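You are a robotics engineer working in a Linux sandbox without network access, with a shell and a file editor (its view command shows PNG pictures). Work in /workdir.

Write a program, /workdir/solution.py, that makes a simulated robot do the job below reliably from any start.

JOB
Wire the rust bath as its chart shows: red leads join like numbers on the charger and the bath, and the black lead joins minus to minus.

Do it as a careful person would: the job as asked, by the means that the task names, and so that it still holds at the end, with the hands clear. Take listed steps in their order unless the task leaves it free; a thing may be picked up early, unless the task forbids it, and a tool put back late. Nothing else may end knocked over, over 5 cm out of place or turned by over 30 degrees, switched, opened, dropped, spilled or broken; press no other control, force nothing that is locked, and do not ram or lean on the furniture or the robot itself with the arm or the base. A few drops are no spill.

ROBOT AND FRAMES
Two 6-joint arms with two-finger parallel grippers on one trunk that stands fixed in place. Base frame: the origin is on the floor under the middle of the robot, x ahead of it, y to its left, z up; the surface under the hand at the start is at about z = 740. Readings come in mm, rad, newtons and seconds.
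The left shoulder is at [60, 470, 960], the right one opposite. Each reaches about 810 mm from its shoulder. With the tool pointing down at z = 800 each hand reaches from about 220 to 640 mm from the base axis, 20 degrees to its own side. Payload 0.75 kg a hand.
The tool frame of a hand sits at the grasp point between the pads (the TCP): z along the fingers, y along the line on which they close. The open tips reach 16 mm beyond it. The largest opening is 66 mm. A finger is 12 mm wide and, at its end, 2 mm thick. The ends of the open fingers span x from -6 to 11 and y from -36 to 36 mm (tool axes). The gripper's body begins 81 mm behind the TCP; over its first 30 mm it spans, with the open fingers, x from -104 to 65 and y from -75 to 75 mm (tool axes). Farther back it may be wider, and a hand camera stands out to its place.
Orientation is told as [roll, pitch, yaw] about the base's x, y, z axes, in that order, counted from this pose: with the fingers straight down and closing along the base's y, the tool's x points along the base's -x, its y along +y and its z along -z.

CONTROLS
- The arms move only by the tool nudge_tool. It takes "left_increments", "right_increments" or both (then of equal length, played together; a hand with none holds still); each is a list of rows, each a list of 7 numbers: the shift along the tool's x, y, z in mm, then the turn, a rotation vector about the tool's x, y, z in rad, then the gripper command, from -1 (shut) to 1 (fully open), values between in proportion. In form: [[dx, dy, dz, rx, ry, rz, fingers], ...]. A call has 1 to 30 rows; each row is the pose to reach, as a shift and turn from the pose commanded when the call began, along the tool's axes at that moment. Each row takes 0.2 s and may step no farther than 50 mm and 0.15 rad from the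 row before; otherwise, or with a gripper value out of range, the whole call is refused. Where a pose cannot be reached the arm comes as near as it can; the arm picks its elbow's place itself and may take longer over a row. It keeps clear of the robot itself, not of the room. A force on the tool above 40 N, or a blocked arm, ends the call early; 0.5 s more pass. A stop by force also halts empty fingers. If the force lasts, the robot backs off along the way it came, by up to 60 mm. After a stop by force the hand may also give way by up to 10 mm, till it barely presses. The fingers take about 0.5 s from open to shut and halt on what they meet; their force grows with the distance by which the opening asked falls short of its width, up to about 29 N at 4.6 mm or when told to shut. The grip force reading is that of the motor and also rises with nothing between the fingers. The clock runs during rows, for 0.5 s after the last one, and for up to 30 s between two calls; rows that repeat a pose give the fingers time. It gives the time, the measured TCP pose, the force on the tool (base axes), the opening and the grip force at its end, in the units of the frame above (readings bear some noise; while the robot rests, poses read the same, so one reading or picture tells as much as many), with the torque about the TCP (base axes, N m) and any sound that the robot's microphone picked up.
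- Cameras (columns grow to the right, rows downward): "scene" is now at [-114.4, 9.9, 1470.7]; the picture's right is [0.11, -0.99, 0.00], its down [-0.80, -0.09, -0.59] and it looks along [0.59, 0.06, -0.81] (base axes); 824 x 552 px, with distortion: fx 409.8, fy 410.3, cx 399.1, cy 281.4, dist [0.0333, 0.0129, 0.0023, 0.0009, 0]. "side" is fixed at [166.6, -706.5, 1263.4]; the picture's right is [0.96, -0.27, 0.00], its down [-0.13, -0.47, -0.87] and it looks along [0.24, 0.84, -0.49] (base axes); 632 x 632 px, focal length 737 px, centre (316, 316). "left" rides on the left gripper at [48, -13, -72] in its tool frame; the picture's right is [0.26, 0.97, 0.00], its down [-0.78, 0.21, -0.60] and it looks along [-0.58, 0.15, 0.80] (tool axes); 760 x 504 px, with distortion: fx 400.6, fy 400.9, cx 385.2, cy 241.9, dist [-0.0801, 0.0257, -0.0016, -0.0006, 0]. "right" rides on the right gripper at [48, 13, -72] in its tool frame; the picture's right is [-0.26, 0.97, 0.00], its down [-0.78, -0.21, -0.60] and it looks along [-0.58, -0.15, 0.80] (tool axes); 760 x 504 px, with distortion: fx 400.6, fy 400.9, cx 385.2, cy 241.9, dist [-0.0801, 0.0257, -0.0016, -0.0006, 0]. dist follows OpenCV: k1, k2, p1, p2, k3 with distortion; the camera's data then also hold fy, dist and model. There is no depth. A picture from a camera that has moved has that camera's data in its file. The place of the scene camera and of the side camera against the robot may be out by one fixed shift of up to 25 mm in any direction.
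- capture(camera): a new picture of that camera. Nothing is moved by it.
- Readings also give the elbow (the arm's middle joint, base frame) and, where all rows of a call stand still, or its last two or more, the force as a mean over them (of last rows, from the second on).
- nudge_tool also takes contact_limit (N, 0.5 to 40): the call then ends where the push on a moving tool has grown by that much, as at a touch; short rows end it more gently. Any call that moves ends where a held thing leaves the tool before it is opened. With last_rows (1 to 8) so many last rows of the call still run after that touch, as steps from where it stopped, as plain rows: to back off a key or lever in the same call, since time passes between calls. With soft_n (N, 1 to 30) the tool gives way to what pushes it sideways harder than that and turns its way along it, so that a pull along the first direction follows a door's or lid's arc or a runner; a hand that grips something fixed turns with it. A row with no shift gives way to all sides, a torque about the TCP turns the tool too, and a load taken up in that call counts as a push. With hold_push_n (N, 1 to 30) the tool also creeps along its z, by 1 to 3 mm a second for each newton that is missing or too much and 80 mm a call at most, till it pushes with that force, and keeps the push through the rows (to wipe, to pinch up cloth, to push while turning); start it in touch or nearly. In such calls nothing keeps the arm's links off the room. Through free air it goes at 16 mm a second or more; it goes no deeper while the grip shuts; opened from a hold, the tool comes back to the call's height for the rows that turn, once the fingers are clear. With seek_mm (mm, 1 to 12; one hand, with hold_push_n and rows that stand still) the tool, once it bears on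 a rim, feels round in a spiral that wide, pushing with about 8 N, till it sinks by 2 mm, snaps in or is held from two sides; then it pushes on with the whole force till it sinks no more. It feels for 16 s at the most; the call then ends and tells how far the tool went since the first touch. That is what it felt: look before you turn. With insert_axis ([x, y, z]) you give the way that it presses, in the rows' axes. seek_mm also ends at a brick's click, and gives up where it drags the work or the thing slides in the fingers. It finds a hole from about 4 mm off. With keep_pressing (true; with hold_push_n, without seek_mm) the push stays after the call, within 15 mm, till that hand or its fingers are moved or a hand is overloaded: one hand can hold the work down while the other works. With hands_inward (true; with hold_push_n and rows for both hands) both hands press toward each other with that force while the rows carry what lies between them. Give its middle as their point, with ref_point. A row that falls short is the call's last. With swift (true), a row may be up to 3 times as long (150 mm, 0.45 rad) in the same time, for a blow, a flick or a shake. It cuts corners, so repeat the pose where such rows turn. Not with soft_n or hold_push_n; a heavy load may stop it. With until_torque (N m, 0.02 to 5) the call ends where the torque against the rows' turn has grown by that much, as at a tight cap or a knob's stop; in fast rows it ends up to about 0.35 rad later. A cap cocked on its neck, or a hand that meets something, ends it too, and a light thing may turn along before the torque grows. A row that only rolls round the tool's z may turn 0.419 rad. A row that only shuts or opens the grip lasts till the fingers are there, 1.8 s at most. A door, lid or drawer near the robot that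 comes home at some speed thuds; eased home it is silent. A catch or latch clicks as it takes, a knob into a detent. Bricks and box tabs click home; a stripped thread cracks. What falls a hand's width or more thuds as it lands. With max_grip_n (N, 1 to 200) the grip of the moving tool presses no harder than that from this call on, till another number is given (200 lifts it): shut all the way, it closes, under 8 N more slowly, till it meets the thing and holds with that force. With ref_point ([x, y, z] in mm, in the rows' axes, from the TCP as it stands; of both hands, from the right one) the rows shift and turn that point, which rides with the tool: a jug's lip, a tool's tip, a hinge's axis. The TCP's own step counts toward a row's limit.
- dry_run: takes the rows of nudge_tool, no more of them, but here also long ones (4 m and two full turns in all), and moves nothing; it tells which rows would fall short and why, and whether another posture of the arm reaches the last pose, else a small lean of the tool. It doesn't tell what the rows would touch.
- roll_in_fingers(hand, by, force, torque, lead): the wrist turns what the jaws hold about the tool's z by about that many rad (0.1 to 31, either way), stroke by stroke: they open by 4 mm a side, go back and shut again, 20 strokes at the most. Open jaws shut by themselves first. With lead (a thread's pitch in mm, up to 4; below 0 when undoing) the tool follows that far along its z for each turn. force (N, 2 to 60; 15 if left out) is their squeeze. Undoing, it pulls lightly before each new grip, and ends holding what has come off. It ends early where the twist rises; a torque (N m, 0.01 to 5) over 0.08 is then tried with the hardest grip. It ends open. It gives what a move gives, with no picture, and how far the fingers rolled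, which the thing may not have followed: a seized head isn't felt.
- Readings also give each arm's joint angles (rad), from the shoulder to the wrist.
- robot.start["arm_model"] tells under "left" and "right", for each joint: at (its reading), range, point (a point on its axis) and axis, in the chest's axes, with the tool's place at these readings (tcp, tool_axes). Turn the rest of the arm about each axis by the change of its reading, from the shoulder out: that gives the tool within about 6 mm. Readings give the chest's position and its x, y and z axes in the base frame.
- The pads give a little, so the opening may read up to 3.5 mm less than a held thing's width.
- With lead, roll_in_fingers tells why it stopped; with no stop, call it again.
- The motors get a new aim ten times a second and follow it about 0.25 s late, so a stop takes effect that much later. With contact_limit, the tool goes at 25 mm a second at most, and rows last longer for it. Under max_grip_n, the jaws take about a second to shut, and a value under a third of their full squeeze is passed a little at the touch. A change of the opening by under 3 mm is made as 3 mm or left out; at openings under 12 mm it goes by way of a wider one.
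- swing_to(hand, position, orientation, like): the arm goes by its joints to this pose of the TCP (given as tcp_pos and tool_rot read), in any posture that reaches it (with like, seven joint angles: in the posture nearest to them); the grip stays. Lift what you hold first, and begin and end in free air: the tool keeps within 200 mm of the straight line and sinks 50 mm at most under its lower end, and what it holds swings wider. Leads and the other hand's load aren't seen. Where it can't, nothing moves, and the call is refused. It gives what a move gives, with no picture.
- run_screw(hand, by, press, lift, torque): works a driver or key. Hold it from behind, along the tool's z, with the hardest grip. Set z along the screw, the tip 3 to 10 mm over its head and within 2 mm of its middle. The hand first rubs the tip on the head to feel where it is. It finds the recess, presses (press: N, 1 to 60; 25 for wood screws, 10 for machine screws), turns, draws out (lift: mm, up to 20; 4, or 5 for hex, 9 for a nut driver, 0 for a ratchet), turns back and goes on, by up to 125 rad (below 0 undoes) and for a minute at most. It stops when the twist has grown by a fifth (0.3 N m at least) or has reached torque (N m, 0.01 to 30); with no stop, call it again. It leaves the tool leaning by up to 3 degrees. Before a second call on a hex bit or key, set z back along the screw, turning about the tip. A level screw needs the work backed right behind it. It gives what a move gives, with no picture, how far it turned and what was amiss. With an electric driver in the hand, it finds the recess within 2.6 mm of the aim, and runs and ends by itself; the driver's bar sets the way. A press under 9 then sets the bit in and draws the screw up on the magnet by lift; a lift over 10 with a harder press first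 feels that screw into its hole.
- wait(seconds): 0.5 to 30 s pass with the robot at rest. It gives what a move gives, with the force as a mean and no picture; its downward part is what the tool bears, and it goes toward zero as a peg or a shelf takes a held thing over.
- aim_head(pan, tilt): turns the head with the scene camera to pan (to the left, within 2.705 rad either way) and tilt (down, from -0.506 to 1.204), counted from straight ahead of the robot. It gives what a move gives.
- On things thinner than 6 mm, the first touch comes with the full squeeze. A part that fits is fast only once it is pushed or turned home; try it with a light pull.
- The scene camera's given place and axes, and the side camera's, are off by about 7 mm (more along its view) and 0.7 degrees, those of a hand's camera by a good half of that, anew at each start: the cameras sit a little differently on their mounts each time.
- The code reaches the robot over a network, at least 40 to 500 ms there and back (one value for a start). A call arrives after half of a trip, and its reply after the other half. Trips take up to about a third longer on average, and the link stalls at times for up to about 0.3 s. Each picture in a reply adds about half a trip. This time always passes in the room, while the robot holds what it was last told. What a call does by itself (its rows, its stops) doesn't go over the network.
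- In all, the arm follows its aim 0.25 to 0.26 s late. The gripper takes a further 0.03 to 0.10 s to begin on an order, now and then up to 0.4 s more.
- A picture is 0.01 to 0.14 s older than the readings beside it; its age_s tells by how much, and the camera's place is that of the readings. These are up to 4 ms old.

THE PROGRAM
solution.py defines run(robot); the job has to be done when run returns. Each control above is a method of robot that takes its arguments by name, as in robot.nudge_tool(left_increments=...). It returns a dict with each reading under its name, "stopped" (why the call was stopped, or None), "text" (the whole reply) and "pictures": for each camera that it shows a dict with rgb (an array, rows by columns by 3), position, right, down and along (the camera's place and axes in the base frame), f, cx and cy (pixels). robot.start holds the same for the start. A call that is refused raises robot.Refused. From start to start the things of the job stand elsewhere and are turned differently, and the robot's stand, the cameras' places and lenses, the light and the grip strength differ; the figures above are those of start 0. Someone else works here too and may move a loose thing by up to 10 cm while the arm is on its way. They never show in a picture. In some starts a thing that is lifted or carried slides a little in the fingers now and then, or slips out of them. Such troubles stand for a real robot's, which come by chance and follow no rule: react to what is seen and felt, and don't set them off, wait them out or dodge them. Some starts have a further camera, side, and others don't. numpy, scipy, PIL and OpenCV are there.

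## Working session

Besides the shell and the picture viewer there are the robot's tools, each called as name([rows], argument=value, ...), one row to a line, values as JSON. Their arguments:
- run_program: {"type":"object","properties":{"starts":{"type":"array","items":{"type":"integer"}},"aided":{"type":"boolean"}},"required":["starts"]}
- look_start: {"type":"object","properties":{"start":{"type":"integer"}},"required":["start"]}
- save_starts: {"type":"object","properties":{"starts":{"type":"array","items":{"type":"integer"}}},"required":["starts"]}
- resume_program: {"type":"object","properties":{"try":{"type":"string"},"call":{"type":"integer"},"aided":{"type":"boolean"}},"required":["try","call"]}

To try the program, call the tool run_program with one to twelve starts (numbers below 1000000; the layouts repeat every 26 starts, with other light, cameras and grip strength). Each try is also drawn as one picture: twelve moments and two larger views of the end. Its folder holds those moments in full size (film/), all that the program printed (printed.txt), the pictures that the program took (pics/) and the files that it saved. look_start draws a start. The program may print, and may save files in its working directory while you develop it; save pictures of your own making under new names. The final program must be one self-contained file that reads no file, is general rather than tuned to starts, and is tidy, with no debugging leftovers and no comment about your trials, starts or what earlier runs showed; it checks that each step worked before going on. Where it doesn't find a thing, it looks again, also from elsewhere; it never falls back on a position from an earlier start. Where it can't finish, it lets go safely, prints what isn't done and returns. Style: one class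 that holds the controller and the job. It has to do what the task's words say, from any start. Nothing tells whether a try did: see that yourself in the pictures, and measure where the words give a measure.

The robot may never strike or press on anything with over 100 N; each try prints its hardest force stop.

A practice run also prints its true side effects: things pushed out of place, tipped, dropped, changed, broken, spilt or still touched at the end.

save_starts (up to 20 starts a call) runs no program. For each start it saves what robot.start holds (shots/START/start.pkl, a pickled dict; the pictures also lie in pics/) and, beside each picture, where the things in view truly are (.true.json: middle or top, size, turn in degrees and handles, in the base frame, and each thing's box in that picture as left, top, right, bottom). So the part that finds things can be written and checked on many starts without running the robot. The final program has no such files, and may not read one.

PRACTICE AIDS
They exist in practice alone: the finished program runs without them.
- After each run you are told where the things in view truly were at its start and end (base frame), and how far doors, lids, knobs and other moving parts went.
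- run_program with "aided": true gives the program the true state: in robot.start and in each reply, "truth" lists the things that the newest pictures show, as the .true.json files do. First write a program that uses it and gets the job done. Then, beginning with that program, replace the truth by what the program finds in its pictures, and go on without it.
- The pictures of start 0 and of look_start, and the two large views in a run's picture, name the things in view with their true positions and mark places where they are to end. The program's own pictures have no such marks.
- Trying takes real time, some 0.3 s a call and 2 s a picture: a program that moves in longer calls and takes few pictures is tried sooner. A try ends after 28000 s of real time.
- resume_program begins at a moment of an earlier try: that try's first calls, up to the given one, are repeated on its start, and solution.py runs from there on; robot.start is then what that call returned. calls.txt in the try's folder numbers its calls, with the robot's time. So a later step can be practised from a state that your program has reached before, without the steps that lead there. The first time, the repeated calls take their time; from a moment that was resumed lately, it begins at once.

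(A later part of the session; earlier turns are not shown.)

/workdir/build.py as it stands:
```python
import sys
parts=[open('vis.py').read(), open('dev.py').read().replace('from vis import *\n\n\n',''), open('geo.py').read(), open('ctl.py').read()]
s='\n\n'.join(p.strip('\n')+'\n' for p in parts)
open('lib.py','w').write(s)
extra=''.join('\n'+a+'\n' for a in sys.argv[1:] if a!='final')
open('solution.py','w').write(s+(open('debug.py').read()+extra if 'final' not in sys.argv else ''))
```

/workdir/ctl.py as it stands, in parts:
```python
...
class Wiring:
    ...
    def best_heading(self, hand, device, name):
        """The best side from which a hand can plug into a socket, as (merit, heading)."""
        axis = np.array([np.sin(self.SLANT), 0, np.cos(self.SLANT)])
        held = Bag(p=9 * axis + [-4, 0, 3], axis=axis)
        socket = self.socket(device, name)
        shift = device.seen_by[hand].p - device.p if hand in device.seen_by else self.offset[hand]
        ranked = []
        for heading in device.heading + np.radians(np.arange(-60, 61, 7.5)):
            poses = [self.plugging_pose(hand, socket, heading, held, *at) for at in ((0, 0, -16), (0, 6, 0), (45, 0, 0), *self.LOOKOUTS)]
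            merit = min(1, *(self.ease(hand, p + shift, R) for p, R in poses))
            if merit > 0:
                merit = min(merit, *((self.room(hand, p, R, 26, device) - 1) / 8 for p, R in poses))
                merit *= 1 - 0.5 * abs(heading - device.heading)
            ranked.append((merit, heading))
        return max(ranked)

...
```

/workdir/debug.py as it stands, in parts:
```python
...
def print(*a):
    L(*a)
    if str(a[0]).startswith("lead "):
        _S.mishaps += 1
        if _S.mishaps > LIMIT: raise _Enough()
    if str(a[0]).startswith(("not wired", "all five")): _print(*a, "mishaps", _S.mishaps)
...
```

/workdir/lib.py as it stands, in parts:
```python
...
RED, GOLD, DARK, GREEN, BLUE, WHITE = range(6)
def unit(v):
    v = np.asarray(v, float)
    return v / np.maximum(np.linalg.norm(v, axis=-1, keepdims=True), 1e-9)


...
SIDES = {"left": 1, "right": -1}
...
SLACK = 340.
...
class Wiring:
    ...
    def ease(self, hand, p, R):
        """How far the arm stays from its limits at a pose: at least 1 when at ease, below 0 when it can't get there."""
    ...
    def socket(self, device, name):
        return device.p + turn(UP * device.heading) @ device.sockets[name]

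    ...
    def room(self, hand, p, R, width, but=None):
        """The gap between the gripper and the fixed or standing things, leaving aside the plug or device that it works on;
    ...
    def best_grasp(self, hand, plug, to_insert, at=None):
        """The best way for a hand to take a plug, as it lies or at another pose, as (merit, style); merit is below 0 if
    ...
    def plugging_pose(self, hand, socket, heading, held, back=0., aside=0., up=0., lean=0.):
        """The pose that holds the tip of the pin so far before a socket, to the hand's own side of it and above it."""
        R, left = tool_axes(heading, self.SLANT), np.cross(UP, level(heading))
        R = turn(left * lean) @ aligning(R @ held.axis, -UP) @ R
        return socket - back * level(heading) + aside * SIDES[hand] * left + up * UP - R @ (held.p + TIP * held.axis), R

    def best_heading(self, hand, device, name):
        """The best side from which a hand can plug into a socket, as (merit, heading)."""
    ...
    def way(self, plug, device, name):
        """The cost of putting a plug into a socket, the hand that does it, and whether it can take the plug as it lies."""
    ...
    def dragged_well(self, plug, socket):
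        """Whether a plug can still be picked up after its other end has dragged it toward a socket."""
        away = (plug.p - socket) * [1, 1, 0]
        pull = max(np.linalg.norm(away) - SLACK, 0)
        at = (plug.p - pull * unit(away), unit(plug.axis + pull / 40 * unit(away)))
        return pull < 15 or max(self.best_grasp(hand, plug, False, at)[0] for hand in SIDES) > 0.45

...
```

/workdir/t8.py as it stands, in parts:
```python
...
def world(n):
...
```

```bash
cd /workdir; sed -n '1,190p;222,311p' vis.py
```

```text
from types import SimpleNamespace as Bag
import cv2
import numpy as np
from scipy.optimize import linear_sum_assignment
from scipy.sparse import coo_matrix
from scipy.sparse.csgraph import dijkstra
from scipy.spatial.transform import Rotation

UP = np.array([0., 0., 1.])
RED, GOLD, DARK, GREEN, BLUE, WHITE = range(6)


def unit(v):
    v = np.asarray(v, float)
    return v / np.maximum(np.linalg.norm(v, axis=-1, keepdims=True), 1e-9)


def turn(v):
    return Rotation.from_rotvec(v).as_matrix()


def turn_of(R):
    return Rotation.from_matrix(R).as_rotvec()


def ramp(v, low, high):
    return np.clip((v - low) / (high - low), 0, 1)


def make_view(pic):
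    """A picture with its camera, its edge channels and its colour classes."""
    u, _, vt = np.linalg.svd(np.stack([pic["right"], pic["down"], pic["along"]], 1))
    rgb = cv2.GaussianBlur(pic["rgb"].astype(np.float32), (0, 0), 0.6)
    few = rgb[::4, ::4].reshape(-1, 3) + 1
    tint = few / few.mean(1, keepdims=True)
    neutral = (np.abs(tint - 1).max(1) < 0.12) & (few.mean(1) > 85)
    bright = 170.
    if neutral.sum() > 200:
        rgb /= np.median(tint[neutral], 0).astype(np.float32)
        bright = np.median(few[neutral].mean(1))
    r, g, b = cv2.split(rgb)
    grey = (r + g + b) / 3
    red = ramp((r - np.maximum(g, b)) / (r + 30), 0.24, 0.42)
    gold = ramp((g - b) / (g + 30), 0.07, 0.2) * (1 - red)
    blue = ramp((b - r) / (b + 30), 0.08, 0.2)
    pale = 1 - np.maximum(np.maximum(red, gold), blue)
    return Bag(rgb=pic["rgb"], p=np.array(pic["position"], float), R=u @ vt, hidden=np.zeros(r.shape, bool),
               f=np.array([pic["f"], pic.get("fy", pic["f"])]), c=np.array([pic["cx"], pic["cy"]]),
               dist=np.array(pic.get("dist", np.zeros(5)), float),
               edge=np.stack([r - g, 1.5 * (g - b), -110 * np.log(grey + 15), g, 1.5 * (b - r), np.minimum(g, r)]),
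               hue=np.stack([220 * (r - g) / (r + g + 20), 330 * (g - b) / (g + b + 20), -110 * np.log(grey + 15)]),
               paint=np.stack([red, gold, ramp(grey / bright, 0.66, 0.5) * pale, 0 * red, blue,
                               ramp(grey / bright, 0.6, 0.85) * pale]))


def project(view, points):
    q = (np.asarray(points, float) - view.p) @ view.R
    depth = np.maximum(q[..., 2], 1e-3)
    x, y = np.clip(q[..., 0] / depth, -2, 2), np.clip(q[..., 1] / depth, -2, 2)
    k1, k2, p1, p2, k3 = view.dist
    r2 = x * x + y * y
    k = 1 + r2 * (k1 + r2 * (k2 + r2 * k3))
    return view.c + view.f * np.stack([x * k + 2 * p1 * x * y + p2 * (r2 + 2 * x * x),
                                       y * k + p1 * (r2 + 2 * y * y) + 2 * p2 * x * y], -1)


def rays(view, pixels):
    K = np.array([[view.f[0], 0, view.c[0]], [0, view.f[1], view.c[1]], [0, 0, 1]])
    n = cv2.undistortPoints(np.asarray(pixels, float).reshape(-1, 1, 2), K, view.dist)[:, 0]
    return np.c_[n, np.ones(len(n))] @ view.R.T


def on_level(view, pixels, z):
    r = rays(view, pixels)
    return view.p + r * (z - view.p[2]) / np.minimum(r[:, 2:], -1e-3)


def inside(view, px, rim=1):
    h, w = view.rgb.shape[:2]
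    return (px[..., 0] >= rim) & (px[..., 0] < w - 1 - rim) & (px[..., 1] >= rim) & (px[..., 1] < h - 1 - rim)


def in_sight(view, px, rim=2):
    h, w = view.hidden.shape
    return inside(view, px, rim) & ~view.hidden[np.clip(px[..., 1], 0, h - 1).astype(int), np.clip(px[..., 0], 0, w - 1).astype(int)]


def grid(*ranges):
    return [g.ravel() for g in np.meshgrid(*ranges)]


def sample(stack, layer, px):
    x = np.clip(px[..., 0], 0, stack.shape[2] - 1.001)
    y = np.clip(px[..., 1], 0, stack.shape[1] - 1.001)
    i, j = y.astype(int), x.astype(int)
    x, y = x - j, y - i
    return ((stack[layer, i, j] * (1 - x) + stack[layer, i, j + 1] * x) * (1 - y)
            + (stack[layer, i + 1, j] * (1 - x) + stack[layer, i + 1, j + 1] * x) * y)


def find_edges(view, outline, reach):
    """For each outline point, the nearest place along its normal where its channel falls."""
    points, along, layer = outline[:, :3], outline[:, 3:6], outline[:, 6].astype(int)
    px = project(view, points)
    t = unit(project(view, points + 0.05 * along) - px)
    normal = np.stack([-t[:, 1], t[:, 0]], 1)
    steps = np.arange(-reach - 1.5, reach + 1.6, 0.5)
    line = px[:, None] + normal[:, None] * steps[:, None]
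    profile = sum(sample(view.edge, layer[:, None], line + k * t[:, None]) for k in (-1, 0, 1)) / 3
    fall = profile[:, :-4] - profile[:, 4:]
    steps = steps[2:-2]
    peak = (fall[:, 1:-1] >= fall[:, :-2]) & (fall[:, 1:-1] >= fall[:, 2:]) & in_sight(view, line[:, 3:-3])
    merit = np.where(peak, np.sqrt(np.maximum(fall[:, 1:-1], 0)) * (1 - 0.4 * (steps[1:-1] / reach) ** 2), 0)
    k, n = merit.argmax(1) + 1, np.arange(len(px))
    a, b, c = fall[n, k - 1], fall[n, k], fall[n, k + 1]
    offset = steps[k] + 0.25 * np.clip((a - c) / np.minimum(a - 2 * b + c, -1e-6), -1, 1)
    return px + normal * offset[:, None], normal, ramp(b, 8, 28) * (merit.max(1) > 0)


def edge_support(view, outline, shifts, turns, gap):
    """For each of several poses of an outline, the share of it that has an edge within gap pixels."""
    points = outline[:, :3] @ turns.transpose(0, 2, 1) + shifts[:, None]
    px = project(view, points)
    t = unit(project(view, points + 0.05 * outline[:, 3:6] @ turns.transpose(0, 2, 1)) - px)
    normal = gap * np.stack([-t[..., 1], t[..., 0]], -1)
    layer = outline[:, 6].astype(int)
    fall = sample(view.edge, layer, px - normal) - sample(view.edge, layer, px + normal)
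    return (np.sqrt(ramp(fall, 5, 120)) * in_sight(view, px)).mean(1)


def fit_outline(view, outline_of, spread, reaches, start=None):
    """Fits the parameters of an outline to the picture; spread is their prior deviation about zero."""
    spread = np.asarray(spread, float)
    x = np.zeros(len(spread)) if start is None else np.array(start, float)
    for reach in reaches:
        outline = outline_of(x)
        found, normal, trust = find_edges(view, outline, reach)
        px = project(view, outline[:, :3])
        miss = ((found - px) * normal).sum(1)
        J = np.stack([((project(view, outline_of(x + d)[:, :3]) - px) * normal).sum(1) * 100
                      for d in np.diag(spread / 100)], 1)
        step = np.zeros(len(x))
        for scale in (reach / 2, reach / 3, reach / 4, reach / 5):
            w = trust / (1 + ((miss - J @ step) / max(scale, 0.6)) ** 2) ** 2
            info = J.T @ (J * w[:, None]) + np.eye(len(x))
            step = np.linalg.solve(info, J.T @ (w * miss) - x / spread)
        x = x + step * spread
    left = miss - J @ step
    return Bag(x=x, good=trust * (np.abs(left) < 1.3), shown=in_sight(view, px, 3), px=px, miss=left, found=found,
               cov=np.linalg.inv(info) * np.outer(spread, spread))


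def circle(x, y, radius, layer, n):
    a = np.arange(n) * 2 * np.pi / n
    return np.c_[x + radius * np.cos(a), y + radius * np.sin(a), 0 * a, -np.sin(a), np.cos(a), 0 * a, np.full(n, layer)]


def placed(outline, p, R):
    return np.c_[outline[:, :3] @ R.T + p, outline[:, 3:6] @ R.T, outline[:, 6]]


def strip(a, b, n, layer):
    a, b = np.asarray(a, float), np.asarray(b, float)
    at = a + (b - a) * (np.arange(n)[:, None] + 0.5) / n
    return np.c_[at, np.tile(unit(b - a), (n, 1)), np.full(n, layer)]


def finger_outline(width):
    """The edges of both fingers that the hand's camera sees, in tool axes."""
    parts = []
    for side in (1, -1):
        at = np.array([(14.3, 15.1, -15), (8.5, 2.5, 14), (8, 0, 15), (-1.3, 0, 15), (-2, 0.1, 14), (-14.2, 3.5, -20)])
        at = (at + [0, width / 2, 0]) * [1, side, 1]
        part = np.vstack([strip(at[0], at[1], 14, DARK), strip(at[2], at[3], 5, DARK), strip(at[4], at[5], 14, DARK)])
        part[:, 3:6] *= side
        parts.append(part)
    return np.vstack(parts)


def finger_mask(view, p, R, width, sides=(1, -1)):
    mask = np.zeros(view.rgb.shape[:2], np.uint8)
    tip = [(8.3, 0, 15), (8.3, 2, 15), (-1.6, 0, 15), (-25, 6.5, -50), (16, 19, -24), (14.3, 3, -15), (23, 6, -45), (0, 22, -50)]
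    root = [(16, 19, -24), (25, 23, -38), (27, 23, -50), (23, 6, -45), (-25, 6.5, -50), (-25, 25, -65), (20, 40, -62), (20, 4, -62)]
    for side in sides:
        for part in (tip, root):
            px = project(view, p + ((np.array(part) + [0, width / 2, 0]) * [1, side, 1]) @ R.T)
            cv2.fillConvexPoly(mask, cv2.convexHull(px.round().astype(np.int32)), 1)
    return cv2.dilate(mask, np.ones((3, 3), np.uint8)).astype(bool)



def plug_score(view, centres, axes, colour):
    """How well plugs at these poses agree with the colours of the picture, from 0 to 1."""
    across = unit(np.cross(centres - view.p, axes))
    pad = 2 * np.linalg.norm(centres[0] - view.p) / view.f[0]
    groups = (([(s, t) for s in (-10, -5, 0, 5, 10) for t in (-4, 0, 4)], colour, 1, 0),
              ([(-18, 0), (-21, 0)], colour, 1, 0.3),
              ([(20, 0), (23, 0), (26, 0)], GOLD, 1, 0.4),
              ([(s, t * (10.5 + pad)) for s in (-9, 0, 9) for t in (-1, 1)], colour, 0, 0),
              ([(s, t * (6 + pad)) for s in (17 + pad, 25, -20 - pad) for t in (-1, 1)] + [(25, 0), (34, 0)], colour, 0, 0),
              ([(24, -5 - pad), (24, 5 + pad), (35 + pad, 0)], GOLD, 0, 0.6))
    score = 1.0
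    for spots, layer, wanted, floor in groups:
        s, t = np.array(spots, float).T
        px = project(view, centres[:, None] + s[:, None] * axes[:, None] + t[:, None] * across[:, None])
        match = np.where(in_sight(view, px), 1 - np.abs(sample(view.paint, layer, px) - wanted), 0.2 if wanted else 0.8)
        score = score * (floor + (1 - floor) * match.mean(1))
    return score


def fit_lying(view, p, axis, colour, lift):
    """Sharpens the pose of a lying plug on its outline; its height may be out by lift."""
    grain = np.linalg.norm(p - view.p) / view.f[0]
    yaw, ahead, aside = grid(np.radians(np.arange(-12, 13, 3)), np.arange(-4, 4.1), np.arange(-4.2, 4.3, 0.7))
    shifts = p + ahead[:, None] * axis + aside[:, None] * np.cross(UP, axis)
    turns = turn(yaw[:, None] * UP)
    best = edge_support(view, placed(plug_outline(view.p, p, axis, colour), -p, np.eye(3)), shifts, turns, max(1.3, 0.8 / grain)).argmax()
    p, axis = shifts[best], turns[best] @ axis

    def pose(x):
        return p + x[:3], unit(axis + x[3] * np.cross(UP, axis) + x[4] * UP)

    fit = fit_outline(view, lambda x: plug_outline(view.p, *pose(x), colour), [4, 4, lift, .15, 0.02 * lift + 0.02], [max(2., 1.3 / grain), 2, 2, 2])
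    return (*pose(fit.x), fit)


def lying_plugs(view, z=747.5, lift=6., allowed=lambda spots: True):
    """The plugs that lie level at height z."""
    yaw, ahead, aside = grid(np.radians(np.arange(0, 360, 8)), np.arange(-9, 10, 3), (-2, 0, 2))
    axes = np.c_[np.cos(yaw), np.sin(yaw), 0 * yaw]
    shifts = ahead[:, None] * axes + aside[:, None] * np.cross(UP, axes)
    plugs = []
    for colour in (RED, DARK):
        depth = cv2.distanceTransform(((view.paint[colour] > 0.5) & ~view.hidden).astype(np.uint8), cv2.DIST_L2, 5)
        rows, columns = np.nonzero((depth >= cv2.dilate(depth, np.ones((5, 5), np.uint8))) & (depth > 1.5))
        if not len(rows):
            continue
        spots = on_level(view, np.c_[columns, rows], z)
        radius = depth[rows, columns] * ((spots - view.p) @ view.R[:, 2]) / view.f[0]
        keep = (radius > 4) & (radius < 14) & (np.abs(spots[:, 0] - 450) < 300) & (np.abs(spots[:, 1]) < 600) & allowed(spots)
        tried = np.zeros((0, 3))
        for spot in spots[keep][np.argsort(-radius[keep])]:
            if (np.linalg.norm(tried - spot, axis=1) < 7).any():
                continue
            tried = np.vstack([tried, spot])
            score = plug_score(view, spot + shifts, axes, colour)
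            if score.max() > 0.25:
                best = (score > 0.9 * score.max()) & (axes @ axes[score.argmax()] > 0)
                p, axis, fit = fit_lying(view, spot + shifts[best].mean(0), unit(axes[best].mean(0)), colour, lift)
                plugs.append(Bag(p=p, axis=axis, colour=colour, fit=fit, paint=plug_score(view, p[None], axis[None], colour)[0],
                                 edges=fit.good.sum() / (0.7 * fit.shown.sum() + 0.3 * len(fit.good))))
    plugs.sort(key=lambda plug: -plug.edges * plug.paint ** 0.5)
    return [a for i, a in enumerate(plugs) if all(np.linalg.norm(a.p - b.p) > 14 for b in plugs[:i])]


CELL = 2.5
CELLS = np.stack(np.meshgrid(np.arange(160, 680, CELL), np.arange(-480, 560, CELL), [742.], indexing="ij"), -1)[:, :, 0]


def cell_of(points):
    at = np.round((points[..., :2] - CELLS[0, 0, :2]) / CELL).astype(int)
    return np.clip(at[..., 0], 0, CELLS.shape[0] - 1), np.clip(at[..., 1], 0, CELLS.shape[1] - 1)


def cord_map(view, colour):
    """How much each cell of the table looks like a cord or a plug of this colour, from 0 to 1."""
    tone = sample(view.edge, colour, project(view, CELLS)).astype(np.float32)
    return ramp(cv2.morphologyEx(tone, cv2.MORPH_TOPHAT, np.ones((11, 11), np.uint8)), 12, 40)


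def cord_lengths(view, ends, colour):
    """The lengths of the ways between cord ends on the table, where bare table counts many times over."""
    toll = 21 - 20 * cord_map(view, colour)
    index = np.arange(toll.size).reshape(toll.shape)
    links = [(index[:-1], index[1:], 1), (index[:, :-1], index[:, 1:], 1), (index[:-1, :-1], index[1:, 1:], 1.41), (index[:-1, 1:], index[1:, :-1], 1.41)]
    a, b = (np.concatenate([link[i].ravel() for link in links]) for i in (0, 1))
    steps = np.concatenate([np.full(link[0].size, link[2] * CELL) for link in links])
    graph = coo_matrix((steps * (toll.ravel()[a] + toll.ravel()[b]) / 2, (a, b)), (toll.size, toll.size))
    nodes = index[cell_of(ends)]
    return dijkstra(graph, directed=False, indices=nodes)[:, nodes]
```

```bash
cd /workdir; cat > t11.py <<'E'
from t8 import *
import sys
STEPS=((0,"minus"),(0,"4"),(0,"3"),(0,"2"),(1,"2"),(1,"minus"),(1,"3"),(1,"4"),(0,"1"),(1,"1"))
for n in range(int(sys.argv[1]),26,2):
    w=world(n)
    P=sorted(w.plugs,key=lambda p:-p.p[0]); Lf=[p for p in P if p.axis[1]>0]; Rt=[p for p in P if p.axis[1]<=0]
    for a,b in zip(Lf,Rt): a.mate,b.mate=b,a
    reds=[a for a in Lf if a.colour==RED]; lead={'minus':[a for a in Lf if a.colour==DARK][0]}
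    for name in '4321':
        if reds: lead[name]=reds.pop(min(1,len(reds)-1)) if (name=='1' or len(reds)>1) else None
    o='%2d '%n
    for d,name in STEPS:
        if not lead.get(name): o+='| ---- '; continue
        dev=w.devices[d]; a=lead[name] if d==0 else lead[name].mate
        c,h,r=w.way(a,dev,name); m,sty=w.best_grasp(h,a,True); reach=w.best_heading(h,dev,name)[0]
        o+='|%s%s%s %d %2d%s'%(dev.name[0],name[0],h[0].upper(),reach*9.9,m*9.9 if m>0 else -1,'s' if sty[0]<1 else 't')
        s=w.socket(dev,name)
        if d==0:
            b=a.mate; o+=' ' if w.dragged_well(b,s) else 'D'
            away=(b.p-s)*[1,1,0]; pull=max(np.linalg.norm(away)-SLACK,0); b.p,b.axis=b.p-pull*unit(away),unit(b.axis+pull/40*unit(away))
        a.socket=(dev,name); dev.filled[name]=a
    print(o,flush=True)
E
python3 t11.py 0 > a0.txt & python3 t11.py 1 > a1.txt; wait; sort -n a0.txt a1.txt
```

```text
 0 |cmL 9  9s |c4L 9  5tD|c3L 9  6t |c2L 9  3t |b2R 8  8t|bmR 9  6t|b3R 9  8t|b4R 9  2t|c1L 9  8tD|b1R -10 -1t
 1 |cmL 9  7t |c4L 9  5tD|c3L 9  9s |c2L 9  9s |b2L 9  8t|bmL 4  0t|b3R 0  4t|b4R 9 -1t|c1L 9  1tD|b1L 0 -1t
 2 |cmR 1 -1t |c4L 1  8tD|c3L 5  9sD|c2L 9  8t |b2R 9  6t|bmR 9  6t|b3R 9  3t|b4R 9 -1t|c1L 9  4tD|b1R 2 -1t
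 3 |cmL 9  7t |c4L 9  4tD|c3L 9  9s |c2L 9  9s |b2L 9  5t|bmR 7  6t|b3R 6  6t|b4R 9 -1t|c1L 8  0tD|b1L -10 -1t
 4 |cmL 9  7t |c4L 9  9sD|c3L 9  8tD|c2L 9  9s |b2L 9  3t|bmR 5  4t|b3R 5  3t|b4R 9 -1t|c1L 9  4tD|b1L -10 -1t
 5 |cmL 9  7tD|c4L 9  4tD|c3L 9  9s |c2L 9  9s |b2R 4  8t|bmR 9  6t|b3R 9  4t|b4R 9 -1t|c1L 8  2tD|b1L -12 -1t
 6 |cmL 7  7t |c4L 9  9s |c3L 9  8s |c2L 9  4t |b2R 6  8t|bmR 9  8t|b3R 9  8t|b4R 9  6t|c1L 9  4tD|b1R -12 -1t
 7 |cmL 9  7s |c4L 9  4tD|c3L 9  9s |c2L 9  9s |b2L 8  4t|bmR 1  8t|b3R 0  8t|b4R 9  4t|c1L 9  1tD|b1L -11 -1t
 8 |cmL 9  6t |c4L 9  4tD|c3L 9  9s |c2L 9  8s |b2R 5  8t|bmR 9  6t|b3R 9  6t|b4R 9  1t|c1L 9  0tD|b1R -12 -1t
 9 |cmL 9  6t |c4L 9  4tD|c3L 9  9s |c2L 9  9s |b2L 3  2t|bmR 9  8t|b3R 8  8t|b4R 9  3t|c1L 9  1tD|b1L -14 -1t
10 |cmL 9  7s |c4L 9  6tD|c3L 9  9s |c2L 9  4t |b2R 9  8t|bmR 9  7t|b3R 9  6t|b4R 9  0t|c1L 9  4tD|b1R 1 -1t
11 |cmL 9  7t |c4L 9  4tD|c3L 9  7t |c2L 9  9s |b2R 1  6t|bmR 9  8t|b3R 7  6t|b4R 9  1t|c1L 9  2tD|b1L -11 -1t
12 |cmL 9  7t |c4L 9  6t |c3L 9  9s |c2L 9  4t |b2R 9  8t|bmR 9  8t|b3R 9  8t|b4R 9  5t|c1L 9  4tD|b1R 0 -1t
13 |cmL 9  7t |c4L 9  5tD|c3L 9  9s |c2L 9  4t |b2R 8  7t|bmR 9  5t|b3R 9  5t|b4R 9 -1t|c1L 9  5tD|b1L -10 -1t
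14 |cmL 9  7t |c4L 9  4tD|c3L 9  9s |c2L 9  3t |b2L 9  6t|bmR 9  7t|b3R 9  6t|b4R 9  2t|c1L 8  2tD|b1L 0 -1t
15 |cmL 9  6t |c4L 9  4t |c3L 9  8s |c2L 9  4t |b2L 7  4t|bmR 9  8t|b3R 9  8t|b4R 9  4t|c1L 9  0tD|b1L -10 -1t
16 |cmL 9  7t |c4L 9  6tD|c3L 9  8s |c2L 9  9s |b2L 9  7t|bmL 2  0t|b3R -10  8t|b4R 9  3t|c1L 8  8tD|b1L 0 -1t
17 |cmL 9  7tD|c4L 9  4t |c3L 9  9s |c2L 9  9s |b2L 2  3t|bmR -11  8t|b3R -12  8t|b4R 8  4t|c1L 8  2tD|b1L -14 -1t
18 |cmL 9  8t |c4L 9  6tD|c3L 9  9s |c2L 9  8t |b2R 6  8t|bmR 9  8t|b3R 9  8t|b4R 9  4t|c1L 9  3tD|b1R -13 -1t
19 |cmL 9  7t |c4L 9  7tD|c3L 9  9s |c2L 9  4t |b2L 9  3t|bmR 9  4t|b3R 9  4t|b4R 9 -1t|c1L 8  4tD|b1L 0 -1t
20 |cmL 9  9s |c4L 8  7tD|c3L 8  9s |c2L 7  6t |b2L 9  6t|bmL 6  0t|b3R 0  4t|b4R 9 -1t|c1L 7  3tD|b1L 1 -1t
21 |cmL 9  6t |c4L 9  2tD|c3L 9  9s |c2L 8  4t |b2L 9  8t|bmL 8  2t|b3R 5  6t|b4R 9  2t|c1L 8  1tD|b1L 8 -1t
22 |cmL 3  7t |c4L 7  7tD|c3L 8  9s |c2L 8  9s |b2R 9  6t|bmR 9  4t|b3R 9  4t|b4R 9 -1t|c1L 8  6tD|b1R 0 -1t
23 |cmL 9  7s |c4L 9  6tD|c3L 9  9s |c2L 9  9s |b2R 3  8t|bmR 9  7t|b3R 6  8t|b4R 9  4t|c1L 9  5tD|b1L -14 -1t
24 |cmL 9  6t |c4L 9  6tD|c3L 9  9s |c2L 9  4t |b2R 9  6t|bmR 9  5t|b3R 9  6t|b4R 9  0t|c1L 9  4tD|b1R 0 -1t
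25 |cmL 9  7tD|c4L 9  5t |c3L 8  9s |c2L 8  9s |b2L 9  8t|bmR -12  8t|b3R -12  8t|b4R 8  6t|c1L 7  8tD|b1L -11 -1t
```

```bash
cd /workdir; cat > t12.py <<'E'
from t8 import *
import sys
for n in range(int(sys.argv[1]),26,2):
    w=world(n); w.plugs=[]; c,b=w.devices
    c.filled={k:1 for k in ('minus','4','3','2')}
    o='%2d b%s %3.0f '%(n,b.p[:2].round(),np.degrees(b.heading))
    for name,sets in (('1',([],['2'],['minus'],['3','4'])),('2',([],['1'],['minus'])),('minus',([],['2'],['4'],['1','3'])),('3',([],['minus'],['4'],['2','1'])),('4',(['3','minus','1','2'],))):
        o+='| %s:'%name[0]
        for s in sets:
            b.filled={k:1 for k in s}; r,h=max((w.best_heading(h,b,name)[0],h) for h in SIDES); o+=' %s%s'%(h[0],'%d'%(r*9.9) if r>0 else '-')
    print(o,flush=True)
E
python3 t12.py 0 > a0.txt & python3 t12.py 1 > a1.txt; wait; echo "1: none,2,m,34 | 2: none,1,m | m: none,2,4,13 | 3: none,m,4,12"; sort -n a0.txt a1.txt
```

```text
1: none,2,m,34 | 2: none,1,m | m: none,2,4,13 | 3: none,m,4,12
 0 b[516. -92.]  -0 | 1: r- r- r- r-| 2: r8 r8 r8| m: r9 r9 r9 r9| 3: r9 r9 r8 r9| 4: r9
 1 b[556.  21.]  -3 | 1: l3 l0 l3 l3| 2: l9 l9 l9| m: l4 l4 l4 l4| 3: r0 r0 r0 r0| 4: r9
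 2 b[ 553. -193.]   2 | 1: r5 r2 r5 r5| 2: r9 r9 r9| m: r9 r9 r9 r9| 3: r9 r9 r8 r9| 4: r9
 3 b[545. -32.]  -1 | 1: l- l- l- l-| 2: l9 l9 l9| m: r7 r7 r7 r7| 3: r6 r6 r3 r6| 4: r9
 4 b[555. -30.]   0 | 1: l- l- l- l-| 2: l9 l9 l9| m: r5 r5 r5 r5| 3: r5 r5 r1 r5| 4: r9
 5 b[545. -82.]  -0 | 1: l- l- l- l-| 2: l5 l5 l5| m: r9 r9 r9 r9| 3: r9 r9 r8 r9| 4: r9
 6 b[ 567. -122.]  -2 | 1: r- r- r- r-| 2: r6 r6 r6| m: r9 r9 r9 r9| 3: r9 r9 r8 r9| 4: r9
 7 b[575. -22.]   0 | 1: l- l- l- l-| 2: l8 l8 l8| m: r1 r1 r1 r1| 3: r0 r0 r- r0| 4: r9
 8 b[550. -91.]   1 | 1: r- r- r- r-| 2: r5 r5 r5| m: r9 r9 r9 r9| 3: r9 r9 r8 r9| 4: r9
 9 b[567. -74.]  -1 | 1: l- l- l- l-| 2: l3 l3 l3| m: r9 r9 r9 r9| 3: r8 r8 r5 r8| 4: r9
10 b[ 495. -132.]   0 | 1: r5 r1 r5 r5| 2: r9 r9 r9| m: r9 r9 r9 r9| 3: r9 r9 r8 r9| 4: r9
11 b[555. -64.]   3 | 1: l- l- l- l-| 2: l6 l6 l6| m: r9 r9 r9 r9| 3: r7 r7 r5 r7| 4: r9
12 b[ 531. -119.]   2 | 1: r- r- r- r-| 2: r9 r9 r9| m: r9 r9 r9 r9| 3: r9 r9 r8 r9| 4: r9
13 b[502. -85.]  -0 | 1: l- l- l- l-| 2: r8 r8 r8| m: r9 r9 r9 r9| 3: r9 r9 r8 r9| 4: r9
14 b[514. -34.]  -5 | 1: l2 l0 l2 l2| 2: l9 l9 l9| m: r9 r9 r9 r9| 3: r9 r9 r8 r9| 4: r9
15 b[530. -70.]   3 | 1: l- l- l- l-| 2: l7 l7 l7| m: r9 r9 r9 r9| 3: r9 r9 r8 r9| 4: r9
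16 b[563.  18.]   0 | 1: l2 l0 l2 l2| 2: l9 l9 l9| m: l2 l2 l2 l2| 3: r- r- r- r-| 4: r9
17 b[620. -26.]   1 | 1: l- l- l- l-| 2: l2 l2 l2| m: r- r- r- r-| 3: r- r- r- r-| 4: r8
18 b[560. -95.]   5 | 1: r- r- r- r-| 2: r6 r6 r6| m: r9 r9 r9 r9| 3: r9 r9 r8 r9| 4: r9
19 b[498. -74.]  -3 | 1: l0 l0 l0 l0| 2: l9 l9 l9| m: r9 r9 r9 r9| 3: r9 r9 r8 r9| 4: r9
20 b[551.  28.]  -3 | 1: l4 l1 l4 l4| 2: l9 l9 l9| m: l6 l6 l6 l6| 3: r0 r0 r0 r0| 4: r9
21 b[507.  20.]   4 | 1: l9 l8 l9 l9| 2: l9 l9 l9| m: l8 l8 l8 l8| 3: r5 r5 r1 r5| 4: r9
22 b[ 542. -134.]   0 | 1: r- r- r- r-| 2: r9 r9 r9| m: r9 r9 r9 r9| 3: r9 r9 r8 r9| 4: r9
23 b[571. -88.]   6 | 1: l- l- l- l-| 2: r3 r3 r3| m: r9 r9 r9 r9| 3: r6 r6 r5 r6| 4: r9
24 b[ 501. -132.]  -0 | 1: r5 r1 r5 r5| 2: r9 r9 r9| m: r9 r9 r9 r9| 3: r9 r9 r8 r9| 4: r9
25 b[591.  14.]  -1 | 1: l- l- l- l-| 2: l9 l9 l9| m: l- l- l- l-| 3: r- r- r- r-| 4: r8
```

```bash
cd /workdir; cat > t13.py <<'E'
from t8 import *
for n,hand,name in ((0,'right','1'),(3,'left','1'),(17,'right','minus')):
    w=world(n); w.plugs=[]; c,b=w.devices
    c.filled={k:1 for k in ('minus','4','3','2')}
    axis = np.array([np.sin(w.SLANT), 0, np.cos(w.SLANT)]); held = Bag(p=9 * axis + [-4, 0, 3], axis=axis)
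    s=w.socket(b,name); print(n,s,w.shoulder[hand])
    for hd in range(-60,61,15):
        poses = [w.plugging_pose(hand, s, np.radians(hd), held, *at) for at in ((0, 0, -16), (0, 6, 0), (45, 0, 0), *w.LOOKOUTS)]
        print(hd,np.array([w.ease(hand,p,R) for p,R in poses]),np.array([w.room(hand,p,R,26,b) for p,R in poses]))
E
python3 t13.py
```

```text
0 [565.1  -7.  846.2] [  60.2 -470.1  960.1]
-60 [-2.4 -2.3 -2.6 -2.3 -2.4 -2.4] [ 6.4 18.  18.  70.3 61.3 31. ]
-45 [-2.  -1.9 -2.1 -2.  -2.  -2. ] [ 2.  18.2 24.9 90.  61.3 31.9]
-30 [-1.6 -1.5 -1.6 -1.7 -1.5 -1.5] [11.4 27.4 27.4 98.6 61.3 40.4]
-15 [-1.2 -1.1 -1.  -1.5 -1.1 -1. ] [11.4 27.4 27.4 97.4 61.3 40.4]
0 [ 0.5  0.6  1.1 -1.3  0.4  0.9] [11.4 27.4 27.4 97.1 61.3 40.4]
15 [ 1.2  1.3  1.6 -1.1  1.1  1.6] [11.4 27.4 27.4 90.1 61.3 40.4]
30 [ 0.5  0.6  0.4 -1.1  1.4  0.5] [11.4 27.4 27.4 84.9 61.3 40.4]
45 [ 0.1  0.3 -0.2 -1.1  1.5  0.1] [11.4 27.4 27.4 62.1 61.3 40.4]
60 [ 0.9  1.   0.8 -1.2  1.1  1. ] [11.4 27.4 27.4 36.5 48.5 40.4]
3 [595.3  52.3 846.2] [ 59.9 470.  960.2]
-60 [ 1.2  1.3  1.1 -1.2  1.1  1.3] [ 6.2 20.4 18.1 20.  30.3 31.3]
-45 [ 0.2  0.3 -0.1 -1.1  1.5  0.3] [11.4 20.3 25.5 44.3 58.2 31.1]
-30 [ 0.2  0.3  0.  -1.   1.6  0.2] [11.4 27.4 27.4 72.  61.3 37.9]
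-15 [ 1.2  1.3  1.2 -1.   1.4  1.2] [11.4 27.4 27.4 79.  61.3 40.4]
0 [ 0.9  1.   1.6 -1.2  0.8  1.3] [11.4 27.4 27.4 84.8 61.3 40.4]
15 [ 0.   0.1  0.4 -1.3  0.   0.3] [11.4 27.4 27.4 85.  61.3 40.4]
30 [-1.4 -1.3 -1.3 -1.6 -1.4 -1.3] [11.4 27.4 27.4 86.1 61.3 40.4]
45 [-1.8 -1.7 -1.9 -1.8 -1.8 -1.8] [11.4 27.4 27.4 72.  61.3 40.4]
60 [-2.2 -2.2 -2.4 -2.1 -2.2 -2.2] [11.4 27.4 27.4 52.4 51.1 40.4]
17 [594.4 -26.6 846.1] [  60.  -469.9  960.1]
-60 [-2.4 -2.3 -2.6 -2.3 -2.4 -2.4] [ 11.4  27.4  27.4 107.6  61.3  40.4]
-45 [-2.  -1.9 -2.1 -2.  -2.  -2. ] [ 11.4  27.4  27.4 107.6  61.3  40.4]
-30 [-1.6 -1.5 -1.5 -1.7 -1.6 -1.5] [ 11.4  27.4  27.4 107.6  61.3  40.4]
-15 [-1.2 -1.1 -1.  -1.5 -1.2 -1. ] [ 11.4  27.4  27.4 107.7  61.3  40.4]
0 [ 0.4  0.5  1.1 -1.3  0.4  0.8] [ 11.4  27.4  27.4 107.7  61.3  40.4]
15 [ 1.1  1.2  1.4 -1.2  0.9  1.5] [ 11.4  27.4  27.4 107.6  61.3  40.4]
30 [ 0.5  0.6  0.2 -1.2  1.2  0.5] [ 11.4  27.4  27.4 107.6  61.3  40.4]
45 [ 0.3  0.4 -0.  -1.2  1.2  0.3] [ 11.4  27.4  27.4 100.5  61.3  40.4]
60 [ 1.2  1.2  1.  -1.3  0.8  1.3] [11.4 27.4 27.4 74.4 61.3 40.4]
```

```bash
cd /workdir; cp ctl.py ctl_v4.py; cat edit.py; sed -i 's/(45, 0, 0), \*self.LOOKOUTS)\]/(45, 0, 0), *self.LOOKOUTS[1:])]/' ctl.py; python3 build.py; python3 t12.py 0 > a0.txt & python3 t12.py 1 > a1.txt; wait; echo "1: none,2,m,34 | 2: none,1,m | m: none,2,4,13 | 3: none,m,4,12"; sort -n a0.txt a1.txt
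```

```text
import re
class Src:
    def __init__(s,f='ctl.py'): s.f=f; s.s=open(f).read()
    def put(s,name,new,after=None):
        m=re.search(r'^    def %s\(.*?(?=^    def |^    # ---|^\ndef run|\Z)'%(after or name),s.s,re.S|re.M)
        assert m,name
        new=new.strip('\n')+'\n\n' if new else ''
        s.s=s.s[:m.end()]+new+s.s[m.end():] if after else s.s[:m.start()]+new+s.s[m.end():]
    def rep(s,a,b,n=1):
        assert s.s.count(a)>=1,a
        assert n==0 or s.s.count(a)==n,(s.s.count(a),a)
        s.s=s.s.replace(a,b)
    def save(s): open(s.f,'w').write(s.s)
1: none,2,m,34 | 2: none,1,m | m: none,2,4,13 | 3: none,m,4,12
 0 b[516. -92.]  -0 | 1: r8 r3 r8 r8| 2: r9 r9 r9| m: r9 r9 r9 r9| 3: r9 r9 r8 r9| 4: r9
 1 b[556.  21.]  -3 | 1: l9 l8 l9 l9| 2: l9 l9 l9| m: l9 l9 l9 l9| 3: r9 r9 r4 r9| 4: r9
 2 b[ 553. -193.]   2 | 1: r9 r8 r9 r9| 2: r9 r9 r9| m: r9 r9 r9 r9| 3: r9 r9 r8 r9| 4: r9
 3 b[545. -32.]  -1 | 1: l9 l4 l9 l9| 2: l9 l9 l9| m: r9 r9 r9 r9| 3: r9 r9 r8 r9| 4: r9
 4 b[555. -30.]   0 | 1: l9 l4 l9 l9| 2: l9 l9 l9| m: r9 r9 r9 r9| 3: r9 r9 r8 r9| 4: r9
 5 b[545. -82.]  -0 | 1: l5 l2 l5 l5| 2: r9 r9 r9| m: r9 r9 r9 r9| 3: r9 r9 r8 r9| 4: r9
 6 b[ 567. -122.]  -2 | 1: r6 r2 r6 r6| 2: r9 r9 r9| m: r9 r9 r9 r9| 3: r9 r9 r8 r9| 4: r9
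 7 b[575. -22.]   0 | 1: l8 l3 l8 l8| 2: l9 l9 l9| m: r9 r9 r9 r9| 3: r9 r9 r8 r9| 4: r9
 8 b[550. -91.]   1 | 1: r5 r2 r5 r5| 2: r9 r9 r9| m: r9 r9 r9 r9| 3: r9 r9 r8 r9| 4: r9
 9 b[567. -74.]  -1 | 1: l3 l1 l3 l3| 2: l9 l9 l9| m: r9 r9 r9 r9| 3: r9 r9 r8 r9| 4: r9
10 b[ 495. -132.]   0 | 1: r9 r8 r9 r9| 2: r9 r9 r9| m: r9 r9 r9 r9| 3: r9 r9 r8 r9| 4: r9
11 b[555. -64.]   3 | 1: l7 r1 l7 l7| 2: l9 l9 l9| m: r9 r9 r9 r9| 3: r9 r9 r8 r9| 4: r9
12 b[ 531. -119.]   2 | 1: r9 r4 r9 r9| 2: r9 r9 r9| m: r9 r9 r9 r9| 3: r9 r9 r8 r9| 4: r9
13 b[502. -85.]  -0 | 1: r8 l2 r8 r8| 2: r9 r9 r9| m: r9 r9 r9 r9| 3: r9 r9 r8 r9| 4: r9
14 b[514. -34.]  -5 | 1: l9 l8 l9 l9| 2: l9 l9 l9| m: r9 r9 r9 r9| 3: r9 r9 r8 r9| 4: r9
15 b[530. -70.]   3 | 1: l8 l3 l8 l8| 2: r9 r9 r9| m: r9 r9 r9 r9| 3: r9 r9 r8 r9| 4: r9
16 b[563.  18.]   0 | 1: l9 l8 l9 l9| 2: l9 l9 l9| m: l9 l9 l9 l9| 3: r9 r9 r4 r9| 4: r9
17 b[620. -26.]   1 | 1: l2 l1 l2 l2| 2: l9 l9 l9| m: r8 r8 r8 r8| 3: r6 r6 r3 r6| 4: r9
18 b[560. -95.]   5 | 1: r5 l2 r5 r5| 2: r9 r9 r9| m: r9 r9 r9 r9| 3: r9 r9 r8 r9| 4: r9
19 b[498. -74.]  -3 | 1: l9 l4 l9 l9| 2: r9 r9 r9| m: r9 r9 r9 r9| 3: r9 r9 r8 r9| 4: r9
20 b[551.  28.]  -3 | 1: l9 l8 l9 l9| 2: l9 l9 l9| m: l9 l9 l9 l9| 3: r9 r9 r4 r9| 4: r9
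21 b[507.  20.]   4 | 1: l9 l8 l9 l9| 2: l9 l9 l9| m: r9 r9 r9 r9| 3: r9 r9 r8 r9| 4: r9
22 b[ 542. -134.]   0 | 1: r9 r4 r9 r9| 2: r9 r9 r9| m: r9 r9 r9 r9| 3: r9 r9 r8 r9| 4: r9
23 b[571. -88.]   6 | 1: r3 l2 r3 r3| 2: r9 r9 r9| m: r9 r9 r9 r9| 3: r9 r9 r8 r9| 4: r9
24 b[ 501. -132.]  -0 | 1: r9 r8 r9 r9| 2: r9 r9 r9| m: r9 r9 r9 r9| 3: r9 r9 r8 r9| 4: r9
25 b[591.  14.]  -1 | 1: l9 l4 l9 l9| 2: l9 l9 l9| m: l9 l9 l9 l9| 3: r7 r7 r4 r7| 4: r9
```

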